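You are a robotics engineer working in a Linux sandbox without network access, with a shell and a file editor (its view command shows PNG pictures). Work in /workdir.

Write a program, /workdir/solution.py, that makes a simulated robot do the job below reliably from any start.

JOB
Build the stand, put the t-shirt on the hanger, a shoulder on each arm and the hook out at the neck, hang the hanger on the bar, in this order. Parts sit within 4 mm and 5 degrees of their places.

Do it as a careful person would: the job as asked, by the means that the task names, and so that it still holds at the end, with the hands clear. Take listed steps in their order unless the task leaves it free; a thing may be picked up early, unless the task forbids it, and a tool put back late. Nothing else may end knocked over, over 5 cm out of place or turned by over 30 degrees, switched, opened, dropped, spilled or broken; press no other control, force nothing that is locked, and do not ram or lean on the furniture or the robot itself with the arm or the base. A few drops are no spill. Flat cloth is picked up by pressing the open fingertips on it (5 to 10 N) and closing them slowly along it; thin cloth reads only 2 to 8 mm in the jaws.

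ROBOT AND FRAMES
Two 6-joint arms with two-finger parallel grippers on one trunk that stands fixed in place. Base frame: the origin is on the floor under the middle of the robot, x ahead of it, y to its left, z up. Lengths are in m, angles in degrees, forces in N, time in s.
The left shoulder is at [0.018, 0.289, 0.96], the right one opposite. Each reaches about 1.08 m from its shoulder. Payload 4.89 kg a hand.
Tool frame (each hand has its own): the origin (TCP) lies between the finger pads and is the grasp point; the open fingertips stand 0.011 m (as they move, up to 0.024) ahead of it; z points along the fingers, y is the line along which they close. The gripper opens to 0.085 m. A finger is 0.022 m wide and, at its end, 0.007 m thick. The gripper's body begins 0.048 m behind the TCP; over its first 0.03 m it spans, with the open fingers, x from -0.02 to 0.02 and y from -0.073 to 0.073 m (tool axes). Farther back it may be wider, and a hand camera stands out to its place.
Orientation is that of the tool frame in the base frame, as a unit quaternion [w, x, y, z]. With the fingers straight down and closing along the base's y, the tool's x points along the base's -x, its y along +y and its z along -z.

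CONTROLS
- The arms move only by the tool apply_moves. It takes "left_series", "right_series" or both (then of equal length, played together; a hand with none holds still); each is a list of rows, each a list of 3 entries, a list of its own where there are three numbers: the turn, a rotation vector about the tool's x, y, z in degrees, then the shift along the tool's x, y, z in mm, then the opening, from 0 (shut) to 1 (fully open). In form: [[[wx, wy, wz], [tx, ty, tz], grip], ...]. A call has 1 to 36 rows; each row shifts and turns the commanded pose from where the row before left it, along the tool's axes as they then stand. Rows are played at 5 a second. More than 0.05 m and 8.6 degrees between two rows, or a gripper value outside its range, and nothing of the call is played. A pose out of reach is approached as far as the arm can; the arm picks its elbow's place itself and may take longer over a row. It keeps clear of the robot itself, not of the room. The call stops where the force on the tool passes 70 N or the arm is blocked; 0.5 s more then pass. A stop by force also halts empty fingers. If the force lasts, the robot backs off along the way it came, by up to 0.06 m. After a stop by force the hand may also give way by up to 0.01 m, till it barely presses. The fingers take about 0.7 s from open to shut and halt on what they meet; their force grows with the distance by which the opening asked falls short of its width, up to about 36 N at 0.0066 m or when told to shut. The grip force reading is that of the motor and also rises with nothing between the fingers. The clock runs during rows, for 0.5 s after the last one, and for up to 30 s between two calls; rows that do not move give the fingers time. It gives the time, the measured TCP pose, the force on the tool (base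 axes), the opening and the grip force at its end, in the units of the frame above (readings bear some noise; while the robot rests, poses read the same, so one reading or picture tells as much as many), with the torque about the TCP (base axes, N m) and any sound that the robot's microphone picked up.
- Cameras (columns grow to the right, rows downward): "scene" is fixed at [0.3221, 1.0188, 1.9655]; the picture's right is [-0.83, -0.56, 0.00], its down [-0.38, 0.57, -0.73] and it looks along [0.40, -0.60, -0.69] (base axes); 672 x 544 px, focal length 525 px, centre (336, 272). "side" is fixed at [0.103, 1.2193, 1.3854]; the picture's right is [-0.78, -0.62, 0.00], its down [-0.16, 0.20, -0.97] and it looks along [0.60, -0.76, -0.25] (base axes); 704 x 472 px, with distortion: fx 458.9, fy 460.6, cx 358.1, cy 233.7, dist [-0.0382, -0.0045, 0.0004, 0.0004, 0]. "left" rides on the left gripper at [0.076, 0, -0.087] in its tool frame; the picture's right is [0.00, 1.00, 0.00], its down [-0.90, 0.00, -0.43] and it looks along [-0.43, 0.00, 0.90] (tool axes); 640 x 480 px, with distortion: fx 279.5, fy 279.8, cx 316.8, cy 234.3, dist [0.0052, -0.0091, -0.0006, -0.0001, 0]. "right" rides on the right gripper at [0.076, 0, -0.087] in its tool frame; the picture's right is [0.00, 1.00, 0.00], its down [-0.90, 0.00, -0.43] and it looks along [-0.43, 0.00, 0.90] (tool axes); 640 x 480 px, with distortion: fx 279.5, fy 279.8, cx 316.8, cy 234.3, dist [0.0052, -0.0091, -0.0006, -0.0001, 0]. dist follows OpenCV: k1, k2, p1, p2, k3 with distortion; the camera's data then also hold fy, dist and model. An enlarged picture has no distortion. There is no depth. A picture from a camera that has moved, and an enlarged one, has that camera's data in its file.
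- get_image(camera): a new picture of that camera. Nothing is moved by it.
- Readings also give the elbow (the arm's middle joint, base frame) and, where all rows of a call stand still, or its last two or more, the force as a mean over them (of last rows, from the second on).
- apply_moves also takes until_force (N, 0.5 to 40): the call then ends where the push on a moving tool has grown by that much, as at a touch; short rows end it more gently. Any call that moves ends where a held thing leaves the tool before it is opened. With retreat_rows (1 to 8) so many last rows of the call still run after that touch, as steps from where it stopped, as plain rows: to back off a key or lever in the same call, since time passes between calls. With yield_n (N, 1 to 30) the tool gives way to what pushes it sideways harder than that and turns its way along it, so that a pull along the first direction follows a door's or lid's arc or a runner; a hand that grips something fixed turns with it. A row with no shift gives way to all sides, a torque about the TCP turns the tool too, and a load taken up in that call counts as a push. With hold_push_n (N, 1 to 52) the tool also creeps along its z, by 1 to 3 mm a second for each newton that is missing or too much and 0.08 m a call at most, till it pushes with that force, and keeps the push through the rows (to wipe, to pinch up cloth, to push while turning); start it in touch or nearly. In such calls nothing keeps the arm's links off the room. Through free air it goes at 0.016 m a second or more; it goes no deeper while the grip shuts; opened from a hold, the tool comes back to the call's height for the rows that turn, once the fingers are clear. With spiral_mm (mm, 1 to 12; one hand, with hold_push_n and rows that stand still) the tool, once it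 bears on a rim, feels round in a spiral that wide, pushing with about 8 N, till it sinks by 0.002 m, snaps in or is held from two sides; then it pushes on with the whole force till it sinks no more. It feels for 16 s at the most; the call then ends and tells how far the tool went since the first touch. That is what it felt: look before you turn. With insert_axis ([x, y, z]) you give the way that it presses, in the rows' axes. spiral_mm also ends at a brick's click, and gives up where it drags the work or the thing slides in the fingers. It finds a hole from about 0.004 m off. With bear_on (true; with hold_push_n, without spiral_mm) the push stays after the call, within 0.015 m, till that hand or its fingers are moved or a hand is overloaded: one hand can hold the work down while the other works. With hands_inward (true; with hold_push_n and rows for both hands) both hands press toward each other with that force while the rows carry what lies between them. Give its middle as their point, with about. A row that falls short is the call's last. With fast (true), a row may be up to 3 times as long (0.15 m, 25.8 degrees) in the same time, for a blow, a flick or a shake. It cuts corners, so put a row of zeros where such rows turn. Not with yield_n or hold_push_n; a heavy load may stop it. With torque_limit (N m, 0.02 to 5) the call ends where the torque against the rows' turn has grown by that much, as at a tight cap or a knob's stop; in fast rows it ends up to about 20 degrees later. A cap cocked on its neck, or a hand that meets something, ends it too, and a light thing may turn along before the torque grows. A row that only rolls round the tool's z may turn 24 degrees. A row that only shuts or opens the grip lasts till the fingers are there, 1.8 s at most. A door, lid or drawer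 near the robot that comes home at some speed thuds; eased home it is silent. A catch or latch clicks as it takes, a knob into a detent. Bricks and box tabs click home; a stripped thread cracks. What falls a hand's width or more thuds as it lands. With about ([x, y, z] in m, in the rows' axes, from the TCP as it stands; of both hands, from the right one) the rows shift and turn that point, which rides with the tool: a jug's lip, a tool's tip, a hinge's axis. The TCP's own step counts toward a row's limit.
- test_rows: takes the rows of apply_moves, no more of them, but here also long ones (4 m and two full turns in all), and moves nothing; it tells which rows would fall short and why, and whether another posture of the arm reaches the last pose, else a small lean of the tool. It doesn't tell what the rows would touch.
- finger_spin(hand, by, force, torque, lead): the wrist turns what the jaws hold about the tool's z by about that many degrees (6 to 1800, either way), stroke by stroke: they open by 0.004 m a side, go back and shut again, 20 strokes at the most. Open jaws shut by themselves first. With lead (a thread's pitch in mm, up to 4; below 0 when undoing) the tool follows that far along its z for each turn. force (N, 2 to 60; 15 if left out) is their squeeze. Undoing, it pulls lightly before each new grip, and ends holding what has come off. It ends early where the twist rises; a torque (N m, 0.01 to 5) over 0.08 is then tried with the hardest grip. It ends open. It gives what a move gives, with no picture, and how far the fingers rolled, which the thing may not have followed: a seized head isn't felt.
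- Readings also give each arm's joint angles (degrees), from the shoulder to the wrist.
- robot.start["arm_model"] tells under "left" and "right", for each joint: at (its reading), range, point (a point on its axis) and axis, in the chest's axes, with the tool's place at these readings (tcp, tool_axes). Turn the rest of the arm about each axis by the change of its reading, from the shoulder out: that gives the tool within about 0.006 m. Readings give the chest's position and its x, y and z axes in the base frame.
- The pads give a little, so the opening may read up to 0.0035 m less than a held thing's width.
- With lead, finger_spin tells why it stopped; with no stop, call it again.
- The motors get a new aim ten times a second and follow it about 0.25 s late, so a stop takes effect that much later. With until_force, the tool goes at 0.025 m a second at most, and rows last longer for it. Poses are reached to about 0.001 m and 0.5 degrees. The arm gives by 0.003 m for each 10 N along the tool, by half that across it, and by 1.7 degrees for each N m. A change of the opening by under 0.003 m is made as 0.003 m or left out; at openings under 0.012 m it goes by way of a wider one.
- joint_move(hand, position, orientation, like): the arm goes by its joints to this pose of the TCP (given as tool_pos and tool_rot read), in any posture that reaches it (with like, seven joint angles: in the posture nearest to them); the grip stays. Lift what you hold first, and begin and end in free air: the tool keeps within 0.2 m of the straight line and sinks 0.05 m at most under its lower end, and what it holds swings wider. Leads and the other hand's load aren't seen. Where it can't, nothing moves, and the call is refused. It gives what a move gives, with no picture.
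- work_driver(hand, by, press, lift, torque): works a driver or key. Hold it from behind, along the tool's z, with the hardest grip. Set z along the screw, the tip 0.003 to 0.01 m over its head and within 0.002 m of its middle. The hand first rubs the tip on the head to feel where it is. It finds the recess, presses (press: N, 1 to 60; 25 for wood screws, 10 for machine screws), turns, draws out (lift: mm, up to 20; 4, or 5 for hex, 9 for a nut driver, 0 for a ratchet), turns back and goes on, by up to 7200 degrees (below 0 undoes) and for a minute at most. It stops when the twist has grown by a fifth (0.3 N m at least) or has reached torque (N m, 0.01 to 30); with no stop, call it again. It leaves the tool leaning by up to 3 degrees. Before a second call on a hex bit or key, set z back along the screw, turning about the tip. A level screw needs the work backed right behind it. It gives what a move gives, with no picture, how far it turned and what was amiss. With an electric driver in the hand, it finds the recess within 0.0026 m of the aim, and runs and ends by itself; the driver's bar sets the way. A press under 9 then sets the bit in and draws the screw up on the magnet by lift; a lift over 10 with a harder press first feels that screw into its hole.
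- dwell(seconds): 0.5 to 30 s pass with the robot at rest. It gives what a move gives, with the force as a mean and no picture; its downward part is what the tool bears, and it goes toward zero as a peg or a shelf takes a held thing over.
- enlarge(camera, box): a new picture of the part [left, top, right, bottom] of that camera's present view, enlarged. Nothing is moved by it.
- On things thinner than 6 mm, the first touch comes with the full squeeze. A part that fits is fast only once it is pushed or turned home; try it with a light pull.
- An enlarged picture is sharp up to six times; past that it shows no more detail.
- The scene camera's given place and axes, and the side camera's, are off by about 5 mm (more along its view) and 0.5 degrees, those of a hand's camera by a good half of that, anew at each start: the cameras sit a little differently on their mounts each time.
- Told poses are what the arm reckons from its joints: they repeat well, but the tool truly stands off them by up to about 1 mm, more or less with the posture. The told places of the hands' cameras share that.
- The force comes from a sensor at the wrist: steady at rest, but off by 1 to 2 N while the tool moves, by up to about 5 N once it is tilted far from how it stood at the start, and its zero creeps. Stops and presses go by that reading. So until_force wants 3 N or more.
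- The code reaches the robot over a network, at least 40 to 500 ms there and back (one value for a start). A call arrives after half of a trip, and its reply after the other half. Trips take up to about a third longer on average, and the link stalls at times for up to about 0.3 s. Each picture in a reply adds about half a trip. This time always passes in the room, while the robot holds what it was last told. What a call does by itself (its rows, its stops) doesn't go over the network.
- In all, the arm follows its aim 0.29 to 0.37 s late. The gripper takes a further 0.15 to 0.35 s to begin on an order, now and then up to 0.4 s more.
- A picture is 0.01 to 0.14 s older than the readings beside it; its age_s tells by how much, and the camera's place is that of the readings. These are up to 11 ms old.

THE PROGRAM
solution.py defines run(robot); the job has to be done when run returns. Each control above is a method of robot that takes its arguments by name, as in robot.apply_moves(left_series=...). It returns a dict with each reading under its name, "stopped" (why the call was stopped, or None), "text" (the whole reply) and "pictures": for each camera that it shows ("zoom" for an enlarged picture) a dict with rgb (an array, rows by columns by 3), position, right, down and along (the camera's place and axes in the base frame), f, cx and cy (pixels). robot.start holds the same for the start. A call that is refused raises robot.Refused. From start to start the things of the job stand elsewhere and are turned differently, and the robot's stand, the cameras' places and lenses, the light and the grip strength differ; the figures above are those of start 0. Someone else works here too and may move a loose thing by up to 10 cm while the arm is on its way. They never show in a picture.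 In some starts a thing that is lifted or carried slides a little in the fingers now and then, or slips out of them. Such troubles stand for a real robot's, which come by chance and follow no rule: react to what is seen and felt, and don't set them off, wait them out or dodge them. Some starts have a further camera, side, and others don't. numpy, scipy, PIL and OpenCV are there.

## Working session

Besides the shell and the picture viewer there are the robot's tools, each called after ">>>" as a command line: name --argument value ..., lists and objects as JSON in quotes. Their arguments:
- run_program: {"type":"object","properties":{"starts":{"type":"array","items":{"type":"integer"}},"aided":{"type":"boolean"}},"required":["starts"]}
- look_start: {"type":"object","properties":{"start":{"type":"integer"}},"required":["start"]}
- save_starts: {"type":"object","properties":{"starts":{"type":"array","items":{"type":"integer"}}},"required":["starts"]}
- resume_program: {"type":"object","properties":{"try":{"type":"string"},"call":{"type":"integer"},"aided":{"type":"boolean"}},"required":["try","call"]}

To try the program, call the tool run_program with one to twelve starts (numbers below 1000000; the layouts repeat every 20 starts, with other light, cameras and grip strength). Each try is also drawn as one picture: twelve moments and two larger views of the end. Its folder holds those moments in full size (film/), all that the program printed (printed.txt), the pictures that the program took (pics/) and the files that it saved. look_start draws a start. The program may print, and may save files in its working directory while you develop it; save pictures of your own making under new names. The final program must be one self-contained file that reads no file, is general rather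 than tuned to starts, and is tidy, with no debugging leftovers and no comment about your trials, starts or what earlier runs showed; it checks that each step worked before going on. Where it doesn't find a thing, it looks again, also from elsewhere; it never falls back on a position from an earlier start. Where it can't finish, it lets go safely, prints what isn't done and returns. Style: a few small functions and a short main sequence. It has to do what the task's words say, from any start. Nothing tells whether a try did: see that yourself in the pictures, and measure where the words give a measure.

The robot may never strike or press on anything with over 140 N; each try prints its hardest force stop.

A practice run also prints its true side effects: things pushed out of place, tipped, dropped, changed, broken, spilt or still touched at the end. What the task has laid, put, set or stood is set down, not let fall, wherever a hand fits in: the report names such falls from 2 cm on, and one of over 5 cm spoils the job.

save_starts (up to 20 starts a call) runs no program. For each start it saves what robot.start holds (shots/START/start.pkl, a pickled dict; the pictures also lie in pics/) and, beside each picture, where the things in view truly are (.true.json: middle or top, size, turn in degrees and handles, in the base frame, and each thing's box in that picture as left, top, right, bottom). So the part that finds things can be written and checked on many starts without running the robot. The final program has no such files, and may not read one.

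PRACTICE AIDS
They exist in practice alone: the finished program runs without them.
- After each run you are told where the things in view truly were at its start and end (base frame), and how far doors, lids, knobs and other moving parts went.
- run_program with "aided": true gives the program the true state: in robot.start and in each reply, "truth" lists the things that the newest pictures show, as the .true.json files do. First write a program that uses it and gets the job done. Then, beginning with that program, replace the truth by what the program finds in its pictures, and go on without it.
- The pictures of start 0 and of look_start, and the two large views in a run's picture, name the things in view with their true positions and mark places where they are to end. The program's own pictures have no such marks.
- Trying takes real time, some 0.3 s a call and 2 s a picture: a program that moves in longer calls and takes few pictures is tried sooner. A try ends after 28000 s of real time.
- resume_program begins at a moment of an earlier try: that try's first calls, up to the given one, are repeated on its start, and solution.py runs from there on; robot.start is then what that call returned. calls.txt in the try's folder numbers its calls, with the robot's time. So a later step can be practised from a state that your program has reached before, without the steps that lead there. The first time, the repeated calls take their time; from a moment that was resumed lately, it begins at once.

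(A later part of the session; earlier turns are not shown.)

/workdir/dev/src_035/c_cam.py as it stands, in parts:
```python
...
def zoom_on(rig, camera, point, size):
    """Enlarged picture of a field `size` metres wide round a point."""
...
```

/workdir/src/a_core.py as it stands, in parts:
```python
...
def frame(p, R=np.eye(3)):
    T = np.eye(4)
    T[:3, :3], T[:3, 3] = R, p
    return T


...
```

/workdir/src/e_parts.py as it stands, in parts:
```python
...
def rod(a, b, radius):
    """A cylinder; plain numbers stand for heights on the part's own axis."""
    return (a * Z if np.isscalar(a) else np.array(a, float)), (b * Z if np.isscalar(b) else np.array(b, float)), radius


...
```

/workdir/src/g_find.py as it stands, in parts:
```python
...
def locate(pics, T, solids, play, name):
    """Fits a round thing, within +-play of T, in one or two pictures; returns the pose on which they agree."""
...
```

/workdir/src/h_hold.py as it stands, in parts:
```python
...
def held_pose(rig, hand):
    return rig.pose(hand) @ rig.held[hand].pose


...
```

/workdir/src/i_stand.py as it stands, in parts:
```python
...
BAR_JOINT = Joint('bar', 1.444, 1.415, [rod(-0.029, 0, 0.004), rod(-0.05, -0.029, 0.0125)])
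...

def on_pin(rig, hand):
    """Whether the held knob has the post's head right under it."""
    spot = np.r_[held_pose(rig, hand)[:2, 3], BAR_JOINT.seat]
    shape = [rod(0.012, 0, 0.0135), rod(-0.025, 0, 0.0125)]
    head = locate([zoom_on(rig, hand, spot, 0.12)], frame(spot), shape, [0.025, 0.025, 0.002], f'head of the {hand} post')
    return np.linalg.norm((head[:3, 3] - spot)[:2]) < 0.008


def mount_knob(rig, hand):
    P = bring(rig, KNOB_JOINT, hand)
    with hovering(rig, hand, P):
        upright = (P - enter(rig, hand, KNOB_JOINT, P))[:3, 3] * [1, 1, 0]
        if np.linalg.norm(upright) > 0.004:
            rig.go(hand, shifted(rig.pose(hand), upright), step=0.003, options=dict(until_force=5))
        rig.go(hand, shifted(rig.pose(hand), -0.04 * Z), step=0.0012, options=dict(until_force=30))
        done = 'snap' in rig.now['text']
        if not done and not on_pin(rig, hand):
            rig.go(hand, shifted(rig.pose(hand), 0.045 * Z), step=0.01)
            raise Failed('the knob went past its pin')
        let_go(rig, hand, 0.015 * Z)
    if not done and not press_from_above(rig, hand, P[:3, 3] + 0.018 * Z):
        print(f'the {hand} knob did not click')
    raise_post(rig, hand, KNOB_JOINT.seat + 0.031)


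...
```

```bash
cd /workdir && python3 - <<'E'
p='src/i_stand.py'
s=open(p).read()
old=s[s.index("def on_pin"):s.index("def mount_knob")]
new='''def beside_pin(rig, hand):
    """Whether the post's head is seen to stand off from under the held knob."""
    spot = np.r_[held_pose(rig, hand)[:2, 3], BAR_JOINT.seat]
    shape = [rod(0.012, 0, 0.0135), rod(-0.025, 0, 0.0125)]
    with suppress(Failed):
        head = locate([zoom_on(rig, hand, spot, 0.12)], frame(spot), shape, [0.025, 0.025, 0.002], f'head of the {hand} post')
        return np.linalg.norm((head[:3, 3] - spot)[:2]) > 0.008
    return False


'''
s=s.replace(old,new).replace("if not done and not on_pin(rig, hand):","if not done and beside_pin(rig, hand):")
open(p,'w').write(s)
E
grep -n "on_pin" -r src exp dev/*.py; cat exp/dev.py exp/as3.py exp/full1.py; cat /tmp/dry.sh
```

```text
import time, json
np.set_printoptions(precision=4, suppress=True, linewidth=200)
def truth(rig,name): return [t for t in rig.now.get('truth',[]) if t['name']==name]
def note(rig,m):
    with open('log.txt','a') as f: f.write(f"[{time.strftime('%H:%M:%S')} t={rig.now['clock']}] {m}\n")
def keep(rig,name,pic):
    cv2.imwrite(name+'.png',np.ascontiguousarray(pic['rgb'][...,::-1]))
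    d={k:(np.asarray(v).tolist() if not isinstance(v,str) else v) for k,v in pic.items() if k not in ('rgb','clear')}
    d['tools']=[rig.pose(h).tolist() for h in HANDS]; d['truth']=rig.now.get('truth'); d['gaps']=[rig.gap(h) for h in HANDS]; d['held']=rig.held['left'] and rig.held['left'].pose.tolist()
    json.dump(d,open(name+'.json','w'))
def layout(rig):
    b=[t for t in rig.robot.start['truth'] if t['name']=='rail base'][0]['centre']
    L=[(.857,.092),(.846,-.191),(.882,-.073),(.856,.036),(.903,.053),(.908,-.017),(.947,-.068),(.906,-.087),(.899,-.039),(.915,-.058),(.913,-.038),(.901,-.022),(.888,.003),(.927,-.067),(.897,.083),(.926,-.033),(.915,.01),(.91,-.022),(.916,-.052),(.939,-.061)]
    return int(np.argmin(np.linalg.norm(np.array(L)-b[:2],axis=1)))
EDGE=[.464,.468,.568,.528,.52,.524,.568,.552,.528,.572,.508,.528,.536,.56,.524,.524,.512,.524,.512,.57]
def looking(target, distance, yaw, lean, roll=0, up=0):
    """tool pose whose camera has the target `up` degrees above its axis"""
    T=tool([0,0,0],yaw,lean,roll); a=np.radians(25.5+up)
    T[:3,3]=np.array(target)-T[:3,:3]@(LENS+distance*np.array([-np.sin(a),0,np.cos(a)]))
    return T
NAMES={'joiner':'tube joiner','hook':'side hook','head':'post head','knob':'end knob','tube':'steel tube','bar':'top bar','hanger':'hanger'}
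MID={'joiner':[0,0,.038],'hook':[.025,0,.0115],'head':[0,0,.036],'knob':[0,0,.016],'tube':[0,0,.1675],'bar':[0,0,.008],'hanger':[0,0,-.024]}
import pickle
COUNT=[0]; RIG=[]; FITS=[]
def mm(v,d=0): return ','.join(f'{x:.{d}f}' for x in np.ravel(v)*1000)
def nearest(rig,kind,T):
    c=placed(T,MID[kind]); ts=truth(rig,NAMES[kind])
    if not ts: return 'unseen'
    t=min(ts,key=lambda t:np.linalg.norm(c-t['centre'])); return f"[{mm(c-t['centre'])}] y{t['yaw']:.0f} t{t['tilt']}"
_ef=edge_fit
def edge_fit(pic,T,solids,shifts,turns=(),trust=0.01):
    pics=[pic]; s,R=_ef(pic,T,solids,shifts,turns,trust); rig=RIG[0]; COUNT[0]+=1
    if 'DRY' not in globals(): pickle.dump(dict(pics=[{**{k:v for k,v in p.items() if k not in('rgb','clear')},'png':cv2.imencode('.jpg',p['rgb'],[1,96])[1]} for p in pics],T=T,solids=solids,shifts=shifts,turns=turns,R=R,score=s,truth=rig.now.get('truth'),
            tools=[rig.pose(h) for h in HANDS],held={h:p and (p.kind,p.pose) for h,p in rig.held.items()}),open(f'fit{COUNT[0]:03d}.pkl','wb'))
    FITS.append((f'#{COUNT[0]}:' if not FITS else '')+f'{s*100:.0f}')
    if solids[0] is SOLIDS['hook'][0] and len(turns): note(rig,f"  hook yaw {yaw_of(R[:3,0]):.1f} want {yaw_of(T[:3,0]):.1f} {nearest(rig,'hook',R)}")
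    return s,R
_note=note
def note(rig,m): _note(rig,m+' '+' '.join(FITS)); FITS.clear()
_cp=compare
def compare(rig,hand,post,joint,end,views=2):
    m,e=_cp(rig,hand,post,joint,end,views); note(rig,f'  mouth [{mm(m-on_post(rig,post,joint.mouth),1)}] end [{mm((e-end)[:3,3],1)}] {angle_between(e,end):.1f}deg'); return m,e
_in=inspect
def inspect(rig,hand,part):
    r=_in(rig,hand,part)
    if not any(np.linalg.norm(p.middle-part.middle)<0.025 for p in r):
        note(rig,f'  not at its place: {part.kind} {nearest(rig,part.kind,part.pose)} found {len(r)}'); keep(rig,f"miss{rig.now['clock']:.0f}",zoom_on(rig,hand,part.middle,0.9 if part.kind in LONG else 0.18))
    return r
_pk=pick
def pick(rig,hand,part,P,G):
    m=f'pick {hand} {part.kind} {part.score:.2f} err {nearest(rig,part.kind,part.pose)}'
    try: return _pk(rig,hand,part,P,G)
    finally: note(rig,m+f' gap {rig.gap(hand)}')
_fi=feel_in
def feel_in(place,depth=0.01,force=4):
    rig=RIG[0]; hs=[]; t0=rig.torque('left')
    def pl(o,**how):
        h=place(o,**how)
        if 'options' in how: hs.append(h)
        return h
    try: return _fi(pl,depth,force)
    finally: note(rig,f"  pecks {mm(hs,1)}"+(f" dT {rig.torque('left')-t0}" if depth==0.007 else ''))
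_lg=let_go
def let_go(rig,hand,away=None):
    if rig.held[hand] and (away is None or rig.held[hand].kind=='knob'): FITS.append(f"home z {held_pose(rig,hand)[2,3]:.4f} F {rig.force(hand)}")
    _lg(rig,hand,away)
_mo=mount
def mount(rig,hand,joint):
    _mo(rig,hand,joint)
    if 'truth' in rig.now: rig.picture('scene')
    note(rig,f'== {hand} {joint.kind} '+nearest(rig,joint.kind,frame(on_post(rig,hand,joint.seat),turn(Z,90*SIDE[hand]))))
_ca=calibrate
def calibrate(rig,hand): _ca(rig,hand); note(rig,f"cal {mm(rig.mounts[hand],1)}")
_tr=travel
def travel(rig,hand,goal,opening=None,rest=0):
    try: _tr(rig,hand,goal,opening,rest)
    except Failed:
        note(rig,f"travel {hand} to {goal[:3,3]} {joints_for(hand,goal)} at {rig.joints(hand)}: {rig.now.get('text','')[:300]!r}"); raise
def print(*a): note(RIG[0],'!! '+' '.join(map(str,a)))
_Rig=Rig
class Rig(_Rig):
    def __init__(s,robot): _Rig.__init__(s,robot); RIG[:]=[s]
    def call(s,name,**a):
        r=_Rig.call(s,name,**a)
        if r.get('stopped') and 'until_force' not in a or 'heard' in r.get('text',''): note(s,f"   stop {str(r.get('stopped'))[:110]} {[l for l in r['text'].splitlines() if 'heard' in l]}")
        return r
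T0=time.time(); CAP=135*60
class Late(Exception): pass
def shirt(rig): return (truth(rig,'t-shirt') or [None])[0]
def tell(rig,m):
    s=shirt(rig); h=truth(rig,'hanger'); extra=''; T=rig.pose('right'); hand='left' if rig.held['left'] else 'right'
    if rig.held[hand]:
        H=held_pose(rig,hand); R=H[:3,:3]
        extra=f" tcp [{mm((T[:3,3]-H[:3,3])@R)}] FL {rig.force('left')@R}"
        if h: extra+=f" hanger [{mm((h[0]['centre']-placed(H,MID['hanger']))@R)}] tilt {h[0]['tilt']} dyaw {wrap(h[0]['yaw']-yaw_of(-R[:,0])):.0f}"
        if s: extra+=f" neckH [{mm((s['neck']-H[:3,3])@R)}] sl {[mm((c-H[:3,3])@R) for c in np.array(s['own_corners'][2:])]}"
    note(rig,f"{m} gaps {rig.gap('left')} {rig.gap('right')} neckR [{s and mm((s['neck']-T[:3,3])@T[:3,:3])}]{extra}")
def snap(rig,name,*cams):
    if 'DRY' in globals(): return print(f'<{name} {rig.now["clock"]:.0f}>',end=' ')
    for c in cams:
        far='side' if 'side' in rig.robot.start['pictures'] else 'scene'
        keep(rig,f"{rig.now['clock']:04.0f}_{name}_{c}",zoom_on(rig,far,rig.pose('right')[:3,3]+[0.03,0.05,-0.15],0.8) if c=='far' else rig.picture(c))
    tell(rig,name)
def after(name,*cams):
    f=globals()[name]
    def g(rig,*a,**k):
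        if time.time()-T0>CAP: raise Late
        r=f(rig,*a,**k)
        if isinstance(r,(bool,np.bool_)): FITS.append(f'-> {r}')
        snap(rig,name,*cams); return r
    globals()[name]=g
for name,*cams in (('build_stand','scene'),('hoist_sleeve',),('pinch_collar','right'),('lay_down','right'),('fetch_hanger',),('square_grip',),('stretch','right'),('thread','far'),
                   ('lift_shirt','far'),('pass_hanger',),('centre_shirt','far'),('put_sleeve_down','far'),('put_hanger_back','far'),('steer',),('true_up','scene'),('hang_up','scene')): after(name,*cams)
_bs=build_stand
def state(rig): note(rig,'state '+' '.join(f"{t['name'].split()[-1]}[{mm(t['centre'])}]y{t.get('yaw',0):.0f}t{t.get('tilt')}" for t in rig.now.get('truth',[]) if t['centre'][2]>1.1 or t['name']=='rail base'))
def build_stand(rig): _bs(rig); state(rig)
_le=lead
def lead(rig,stances,**how):
    r=_le(rig,stances,**how); note(rig,f"  lead {r}/{len(stances)} tension {tension(rig):.1f} gap {rig.gap('right')}"); return r
_si=sleeve_in
def sleeve_in(pics,near):
    rig=RIG[0]; s=shirt(rig)
    for k,q in enumerate(pics): keep(rig,f"{rig.now['clock']:04.0f}_heap{k}",q)
    tip=_si(pics,near); note(rig,f"sleeve {tip} err [{s and mm(tip-s['corners'][0])}]"); return tip
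_li=lip_in; SEEN=[]
def lip_in(pic,spots):
    rig=RIG[0]; keep(rig,f"{rig.now['clock']:04.0f}_neck",pic); s=_li(pic,spots); SEEN.append(s)
    if shirt(rig): N=np.array(shirt(rig)['neck'])-NECK_LEVEL; FITS.append(f'({yaw_of(N):.0f},{np.linalg.norm(N[:2])*1000:.0f},{N[2]*1000:.0f})')
    return s
_fn=find_neck
def find_neck(rig):
    SEEN.clear(); m=_fn(rig); err=''
    if m is not None:
        err=f"az {yaw_of(m-NECK_LEVEL):.0f}"
        if shirt(rig): N=np.array(shirt(rig)['neck']); err+=f" err [{mm((m-N)@turn(Z,yaw_of(N-NECK_LEVEL)+122))}]"
    note(rig,f"neck {err or 'none'} {np.array(SEEN)[:,np.sum(SEEN,0).argmax()].round(2)}"); return m
def changed(name,hand):
    f=globals()[name]
    def g(rig):
        a=rig.held[hand].pose; f(rig); D=np.linalg.inv(a)@rig.held[hand].pose
        tell(rig,f"{name} [{mm(D[:3,3],1)}] {np.degrees(Rotation.from_matrix(D[:3,:3]).as_rotvec()).round(1)}")
    globals()[name]=g
changed('measure_hook','right'); changed('measure_hanger','left')
_no=neck_offset
def neck_offset(pic,H):
    rig=RIG[0]; keep(rig,f"{rig.now['clock']:04.0f}_z",dict(pic,H=H)); s=shirt(rig)
    r=_no(pic,H); note(rig,f"off {r:.3f} true {s and round((s['neck']-H[:3,3])@H[:3,0],3)} edge {sleeve_edge(pic,H):.3f}"); return r
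_mr=measure_rail
def measure_rail(rig):
    B,lean=_mr(rig); D=np.linalg.inv(rail(rig))@B; t=truth(rig,'top bar')
    note(rig,f"rail off {mm(D[0,3],1)} yaw {yaw_of(D[:3,0]):.1f} "+(f"true [{mm((t[0]['centre']-rail(rig)[:3,3])@rail(rig)[:3,:3],1)}] {wrap(t[0]['yaw']-yaw_of(rail(rig)[:3,1]),180):.1f}" if t else '')); return B,lean
_run=run
def run(robot):
    np.set_printoptions(precision=2)
    try: _run(robot)
    except Late: note(RIG[0],'!! LATE')
    state(RIG[0])
dry() { m=$1; shift; MODE=$m N=${N:-330} python3 dev/fake.py "$@" | sed -f /tmp/F.sed | sed -E -f /tmp/G.sed; }
```

```bash
cd /workdir && cat src/a_core.py src/c_cam.py src/d_plan.py
```

```text
from contextlib import contextmanager, suppress
from itertools import chain as iter_chain, product

import numpy as np
import cv2
from scipy import ndimage
from scipy.spatial.distance import cdist
from scipy.spatial.transform import Rotation

HANDS = ('left', 'right')
OTHER = {'left': 'right', 'right': 'left'}
SIDE = {'left': 1, 'right': -1}
X, Y, Z = np.eye(3)
SPAN = 0.085


class Failed(Exception):
    """A step did not work."""


def unit(v):
    return np.asarray(v, float) / np.linalg.norm(v)


def turn(axis, degrees):
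    return Rotation.from_rotvec(unit(axis) * np.radians(degrees)).as_matrix()


def frame(p, R=np.eye(3)):
    T = np.eye(4)
    T[:3, :3], T[:3, 3] = R, p
    return T


def aim(p, along, camera_side):
    """Tool pose at p with the fingers along `along` and the camera toward `camera_side`."""
    z = unit(along)
    y = unit(np.cross(z, camera_side))
    return frame(p, np.column_stack([np.cross(y, z), y, z]))


def tool(p, yaw=0.0, lean=0.0, roll=0.0):
    """Tool pose: fingers down, leaned by `lean` toward the heading `yaw`, rolled about themselves."""
    return frame(p, turn(Z, yaw) @ turn(Y, 180 - lean) @ turn(Z, roll))


def shifted(T, d):
    return frame(T[:3, 3] + d, T[:3, :3])


def heading(degrees):
    return np.array([np.cos(np.radians(degrees)), np.sin(np.radians(degrees)), 0.0])


def yaw_of(v):
    return float(np.degrees(np.arctan2(v[1], v[0])))


def wrap(degrees, period=360):
    return (degrees + period / 2) % period - period / 2


def angle_between(A, B):
    return float(np.degrees(Rotation.from_matrix(A[:3, :3].T @ B[:3, :3]).magnitude()))


def blend(A, B, s):
    w = Rotation.from_matrix(A[:3, :3].T @ B[:3, :3]).as_rotvec()
    return frame(A[:3, 3] + s * (B[:3, 3] - A[:3, 3]), A[:3, :3] @ Rotation.from_rotvec(w * s).as_matrix())


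def steps_between(A, B, step, swing):
    return max(1, int(np.ceil(max(np.linalg.norm(B[:3, 3] - A[:3, 3]) / step, angle_between(A, B) / swing))))


def choose(options, rate, trouble):
    """The first option that rates well, else the best one that is possible at all."""
    best, top = None, 0
    for option in options:
        score = rate(option)
        if score >= 0.7:
            return option
        if score > top:
            best, top = option, score
    if not top:
        raise Failed(trouble)
    return best


def retry(rig, step, times):
    for attempt in range(times - 1):
        try:
            return step(rig, attempt)
        except Failed as trouble:
            print(f'{trouble}; trying again')
    return step(rig, times - 1)


def rows_of(start, poses, grip):
    rows = []
    for k, T in enumerate(poses):
        D = np.linalg.inv(start) @ T
        rows.append([np.degrees(Rotation.from_matrix(D[:3, :3]).as_rotvec()).tolist(), (D[:3, 3] * 1000).tolist(),
                     float(grip[k] if np.ndim(grip) else grip)])
        start = T
    return rows


class Rig:
    """The robot, its last readings and what it knows of the things round it."""

    def __init__(self, robot):
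        self.robot = robot
        self.now = dict(robot.start)
        self.fixed = {}
        self.loose = []
        self.misses = []
        self.held = dict.fromkeys(HANDS)
        self.sockets = {}
        self.sleeve = self.hanger_rest = None
        self.random = np.random.default_rng(0)
        self.mounts = {h: np.zeros(3) for h in HANDS}
        self.grip = dict.fromkeys(HANDS, 1.0)

    def call(self, name, **args):
        try:
            reply = getattr(self.robot, name)(**args)
        except self.robot.Refused as refusal:
            raise Failed(f'the robot refused {name}: {refusal}') from None
        self.now.update(reply)
        return reply

    def pose(self, hand):
        w, x, y, z = self.now[hand + '_tool_rot']
        return frame(self.now[hand + '_tool_pos'], Rotation.from_quat([x, y, z, w]).as_matrix())

    def gap(self, hand):
        return self.now[hand + '_finger_gap']

    def force(self, hand):
        return np.array(self.now[hand + '_force'])

    def torque(self, hand):
        return np.array(self.now[hand + '_torque'])

    def joints(self, hand):
        return np.delete(np.array(self.now[hand + '_joint angles']), 2)

    def play(self, paths, grips=None, **options):
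        """Plays equally long lists of poses; returns why it was stopped, or None."""
        self.grip.update(grips or {})
        rows = {h: rows_of(self.pose(h), path, self.grip[h]) for h, path in paths.items()}
        for h in paths:
            self.grip[h] = rows[h][-1][2]
        count = len(next(iter(rows.values())))
        for k in range(0, count, 36):
            reply = self.call('apply_moves', **{h + '_series': r[k:k + 36] for h, r in rows.items()}, **options)
            if reply['stopped']:
                return reply['stopped']
        return None

    def move(self, step=0.04, swing=8.0, rest=0, grips=None, options=None, **goals):
        """Straight moves through one pose or a list of poses for each hand named."""
        goals = {h: (g if isinstance(g, list) else [g]) for h, g in goals.items()}
        at = {h: self.pose(h) for h in goals}
        paths = {h: [] for h in goals}
        for k in range(len(next(iter(goals.values())))):
            n = max(steps_between(at[h], goals[h][k], step, swing) for h in goals)
            for h in goals:
                paths[h] += [blend(at[h], goals[h][k], (i + 1) / n) for i in range(n)]
                at[h] = goals[h][k]
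        for h in goals:
            paths[h] += [at[h]] * rest
        return self.play(paths, grips, **(options or {}))

    def go(self, hand, goal, **args):
        return self.move(**{hand: goal}, **args)

    def jaws(self, hand, opening, rows=3):
        self.play({hand: [self.pose(hand)] * rows}, {hand: opening})
        return self.gap(hand)

    def picture(self, camera, box=None):
        """A picture, with the camera's place corrected and a mask of what the robot doesn't hide."""
        if box is None:
            pic = self.call('get_image', camera=camera)['pictures'][camera]
        else:
            pic = self.call('enlarge', camera=camera, box=[int(v) for v in box])['pictures']['zoom']
        pic = {key: np.array(value) if isinstance(value, list) else value for key, value in pic.items()}
        balls = [arm_balls(h, self.joints(h), self.gap(h), NOTHING) for h in HANDS if h != camera]
        if camera in HANDS:
            pic['position'] = pic['position'] + self.pose(camera)[:3, :3] @ self.mounts[camera]
            balls.append(carried(self.pose(camera), np.vstack([HAND_BALLS[[2, 5, 6, 7]], finger_balls(self.gap(camera))])))
        return dict(pic, clear=clear_of(pic, np.vstack(balls)))


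# ---------------------------------------------------------------- cameras

LENS = np.array([0.076, 0.0, -0.087])


def axes_of(pic):
    return np.array([pic['right'], pic['down'], pic['along']], float)


def lens_of(pic):
    K = np.array([[pic['f'], 0, pic['cx']], [0, pic.get('fy', pic['f']), pic['cy']], [0, 0, 1.0]])
    return K, np.array(pic.get('dist', np.zeros(5)), float)


def project(pic, points):
    """Pixel coordinates (pixel centres at whole numbers) of points in the base frame."""
    c = (np.asarray(points, float) - pic['position']) @ axes_of(pic).T
    K, (k1, k2, p1, p2, k3) = lens_of(pic)
    depth = np.maximum(c[..., 2], 1e-4)
    x, y = c[..., 0] / depth, c[..., 1] / depth
    r2 = np.minimum(x * x + y * y, 3.0)
    gain = 1 + r2 * (k1 + r2 * (k2 + r2 * k3))
    u = x * gain + 2 * p1 * x * y + p2 * (r2 + 2 * x * x)
    v = y * gain + p1 * (r2 + 2 * y * y) + 2 * p2 * x * y
    return np.stack([K[0, 0] * u + K[0, 2], K[1, 1] * v + K[1, 2]], -1) - 0.5


def rays(pic, pixels):
    pixels = np.asarray(pixels, float)
    flat = cv2.undistortPoints(pixels.reshape(-1, 1, 2) + 0.5, *lens_of(pic)).reshape(-1, 2)
    d = np.column_stack([flat, np.ones(len(flat))]) @ axes_of(pic)
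    return (d / np.linalg.norm(d, axis=1, keepdims=True)).reshape(pixels.shape[:-1] + (3,))


def on_level(pic, pixels, z):
    d = rays(pic, pixels)
    return pic['position'] + d * ((z - pic['position'][2]) / d[..., 2:])


def camera_at(rig, hand, T):
    R = T[:3, :3]
    return dict(rig.robot.start['pictures'][hand], position=T[:3, 3] + R @ LENS, right=R @ Y,
                down=R @ [-0.903, 0, -0.43], along=R @ [-0.43, 0, 0.903])


def in_view(pic, point):
    """Whether a hand camera shows a point, and not behind the gripper's body."""
    u, v = project(pic, point)
    return bool(25 < u < 615 and 25 < v < 350)


def zoom_on(rig, camera, point, size):
    """Enlarged picture of a field `size` metres wide round a point."""
    pic = camera_at(rig, camera, rig.pose(camera)) if camera in HANDS else rig.robot.start['pictures'][camera]
    full = np.array(pic['rgb'].shape[1::-1])
    half = full / 2 * np.clip(size * pic['f'] / np.linalg.norm(point - pic['position']) / full[0], 1 / 6, 1)
    middle = np.clip(project(pic, point), half, full - half)
    return rig.picture(camera, np.round(np.r_[middle - half, middle + half]))


def sighting(target, distance, yaw, lean, roll=0, off=5):
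    """Tool pose whose camera sees a target along a heading and lean, `off` degrees aside of the fingers' line."""
    R = tool(target, yaw, lean, roll)[:3, :3]
    return frame(target - distance * R[:, 2] - R @ turn(Y, off) @ LENS, R @ turn(Y, off))


def clear_of(pic, balls):
    """1 where none of the balls covers the picture."""
    mask = np.ones(pic['rgb'].shape[:2], np.float32)
    for ball in balls:
        towards = ball[:3] - pic['position']
        if towards @ pic['along'] > ball[3]:
            rim = project(pic, ball[:3] + (ball[3] + 0.003) * spokes(towards, 12))
            cv2.fillConvexPoly(mask, np.clip(rim, -9999, 9999).astype(np.int32), 0)
    return mask


# ---------------------------------------------------------------- keeping clear

TABLE = 0.72
ARM_BALLS = ((0, 1, 7, 0.06), (1, 2, 2, 0.065), (2, 3, 8, 0.045), (3, 4, 3, 0.078), (4, 5, 3, 0.055))
HAND_BALLS = np.array([[0, 0, -0.19, 0.045], [0, 0, -0.145, 0.045], [0, 0, -0.105, 0.04], [0.081, 0, -0.098, 0.033],
                       [0.05, 0, -0.125, 0.03], [0, 0, -0.068, 0.022], [0, 0.036, -0.07, 0.024], [0, -0.036, -0.07, 0.024],
                       [0, 0.058, -0.068, 0.016], [0, -0.058, -0.068, 0.016], [-0.034, 0, -0.098, 0.027]])
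TRUNK = np.array([[0, y, z, 0.17] for y in (-0.2, 0, 0.2) for z in (0.75, 0.9)])
NOTHING = np.zeros((0, 4))


def chain(a, b, radius, count=None):
    """Balls (x, y, z, radius) along a line."""
    count = count or int(np.linalg.norm(np.subtract(b, a)) / 0.015) + 2
    return np.column_stack([np.linspace(a, b, count), np.full(count, radius)])


def carried(T, balls):
    return np.column_stack([balls[:, :3] @ T[:3, :3].T + T[:3, 3], balls[:, 3]])


def finger_balls(gap):
    return np.array([[0, s * (gap / 2 + y), z, r] for s in (1, -1)
                     for y, z, r in ((0.003, 0.008, 0.011), (0.005, -0.012, 0.012), (0.015, -0.038, 0.016))])


def arm_balls(hand, q, gap, load):
    T, p = links(hand, q)
    own = carried(T, np.vstack([HAND_BALLS, finger_balls(gap), load]))
    return np.vstack([chain(p[a], p[b], r, n) for a, b, n, r in ARM_BALLS] + [own])


def distances(balls, others):
    """For each ball, the free distance to the nearest of the others."""
    if not len(others):
        return np.ones(len(balls))
    return (cdist(balls[:, :3], others[:, :3]) - others[:, 3]).min(1) - balls[:, 3]


def load_of(rig, hand):
    return rig.held[hand].balls() if rig.held[hand] else NOTHING


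def outward(hand, point):
    """The heading from a shoulder to a point."""
    return yaw_of(point - SHOULDER * [1, SIDE[hand], 1])


class Room:
    """What one arm has to keep clear of: the table, the things on it and the other arm."""

    def __init__(self, rig, hand, gap=None, load=None, beside=None, without=()):
        other = OTHER[hand]
        self.hand = hand
        self.gap = rig.gap(hand) if gap is None else gap
        self.load = load_of(rig, hand) if load is None else load
        self.things = np.vstack([NOTHING] + [balls for name, balls in rig.fixed.items() if name not in without]
                                + [part.balls() for part in rig.loose if part not in without])
        self.arm = arm_balls(other, rig.joints(other), rig.gap(other), load_of(rig, other)) if beside is None else beside

    def clearances(self, q):
        balls = arm_balls(self.hand, q, self.gap, self.load)
        return np.array([balls[:, 2] - balls[:, 3] - TABLE, distances(balls, self.things), distances(balls, self.arm),
                         np.r_[np.ones(12), distances(balls[12:], TRUNK)]])

    def ease(self, *poses):
        """1 where all poses are reached with room to spare, below 0 where one is not reached or collides."""
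        worst = 1.0
        for T in poses:
            q = joints_for(self.hand, T)
            worst = min(worst, slack(q) / 15)
            if worst < 0:
                break
            worst = min(worst, (self.clearances(q).min(1) / [0.003, 0.005, 0.008, 0.03]).min())
        return worst


def route(room, start, goal):
    """Joint angles along a free way between two postures."""
    need = np.minimum(np.array([[0.11], [0.035], [0.05], [0.04]]), np.minimum(room.clearances(start), room.clearances(goal)))
    need -= np.clip(need / 4, 0.002, 0.01)
    least = min(slack(start), slack(goal), 1) - 1

    def between(a, b):
        return np.linspace(a, b, int(np.abs(b - a).max() / 1.5) + 2)[1:]

    def free(a, b):
        way = between(a, b)
        return all(slack(q) > least and (room.clearances(q) > need).all() for q in np.vstack([way[::-6], way]))

    random = np.random.default_rng(0)
    low, high = LIMITS[:, 0] + 5, LIMITS[:, 1] - 5
    low[2], low[4], high[4] = 15, 25, 155
    trees = [[start]], [[goal]]
    for attempt in range(1500):
        mine, theirs = trees[attempt % 2], trees[1 - attempt % 2]
        branch = mine[random.integers(len(mine)) if attempt > 200 else 0]
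        if attempt:
            via = branch[-1] + random.uniform(0, 0.7) * (theirs[0][0] - branch[-1])
            via = np.clip(via + random.normal(size=6) * min(4 + attempt / 6, 25), low, high)
            if not free(branch[-1], via):
                continue
            branch = branch + [via]
            mine.append(branch)
        for meeting in sorted(theirs, key=lambda b: np.abs(b[-1] - branch[-1]).sum())[:2]:
            if free(branch[-1], meeting[-1]):
                corners = (branch + meeting[::-1])[::-1 if attempt % 2 else 1]
                return np.vstack([between(a, b) for a, b in zip(corners, corners[1:])])
    raise Failed(f'the {room.hand} arm has no free way')


def travel(rig, hand, goal, opening=None, rest=0):
    """Brings a hand to a pose by a way that keeps clear of everything known."""
    end = joints_for(hand, goal)
    room = Room(rig, hand, gap=None if opening is None else max(rig.gap(hand), opening * SPAN))
    if slack(end) < -8 or room.clearances(end)[:3].min() < -0.03:
        raise Failed(f'the {hand} hand cannot reach {goal[:3, 3].round(2)}')
    start = joints_for(hand, rig.pose(hand))
    poses = [links(hand, q)[0] for q in route(room, rig.joints(hand) if start is None else start, end)]
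    path = [rig.pose(hand)]
    for T, following in zip(poses, poses[1:]):
        if steps_between(path[-1], following, 0.049, 8.5) > 1:
            path.append(T)
    stop = rig.go(hand, path[1:] + [goal], step=0.049, swing=8.5, rest=rest, grips=None if opening is None else {hand: opening})
    if stop or np.linalg.norm(rig.pose(hand)[:3, 3] - goal[:3, 3]) > 0.01:
        raise Failed(f'the {hand} hand did not get there: {stop}')


def park(rig, hand):
    home = tool([0.5, 0.5 * SIDE[hand], 1.12], 0, 20)
    if hand == 'left' and rig.held[hand] and rig.held[hand].kind == 'bar':
        home = tool([0.62, 0.45, 1.3], -5, 90, 90)
    if np.linalg.norm(rig.pose(hand)[:3, 3] - home[:3, 3]) > 0.02:
        travel(rig, hand, home)
```

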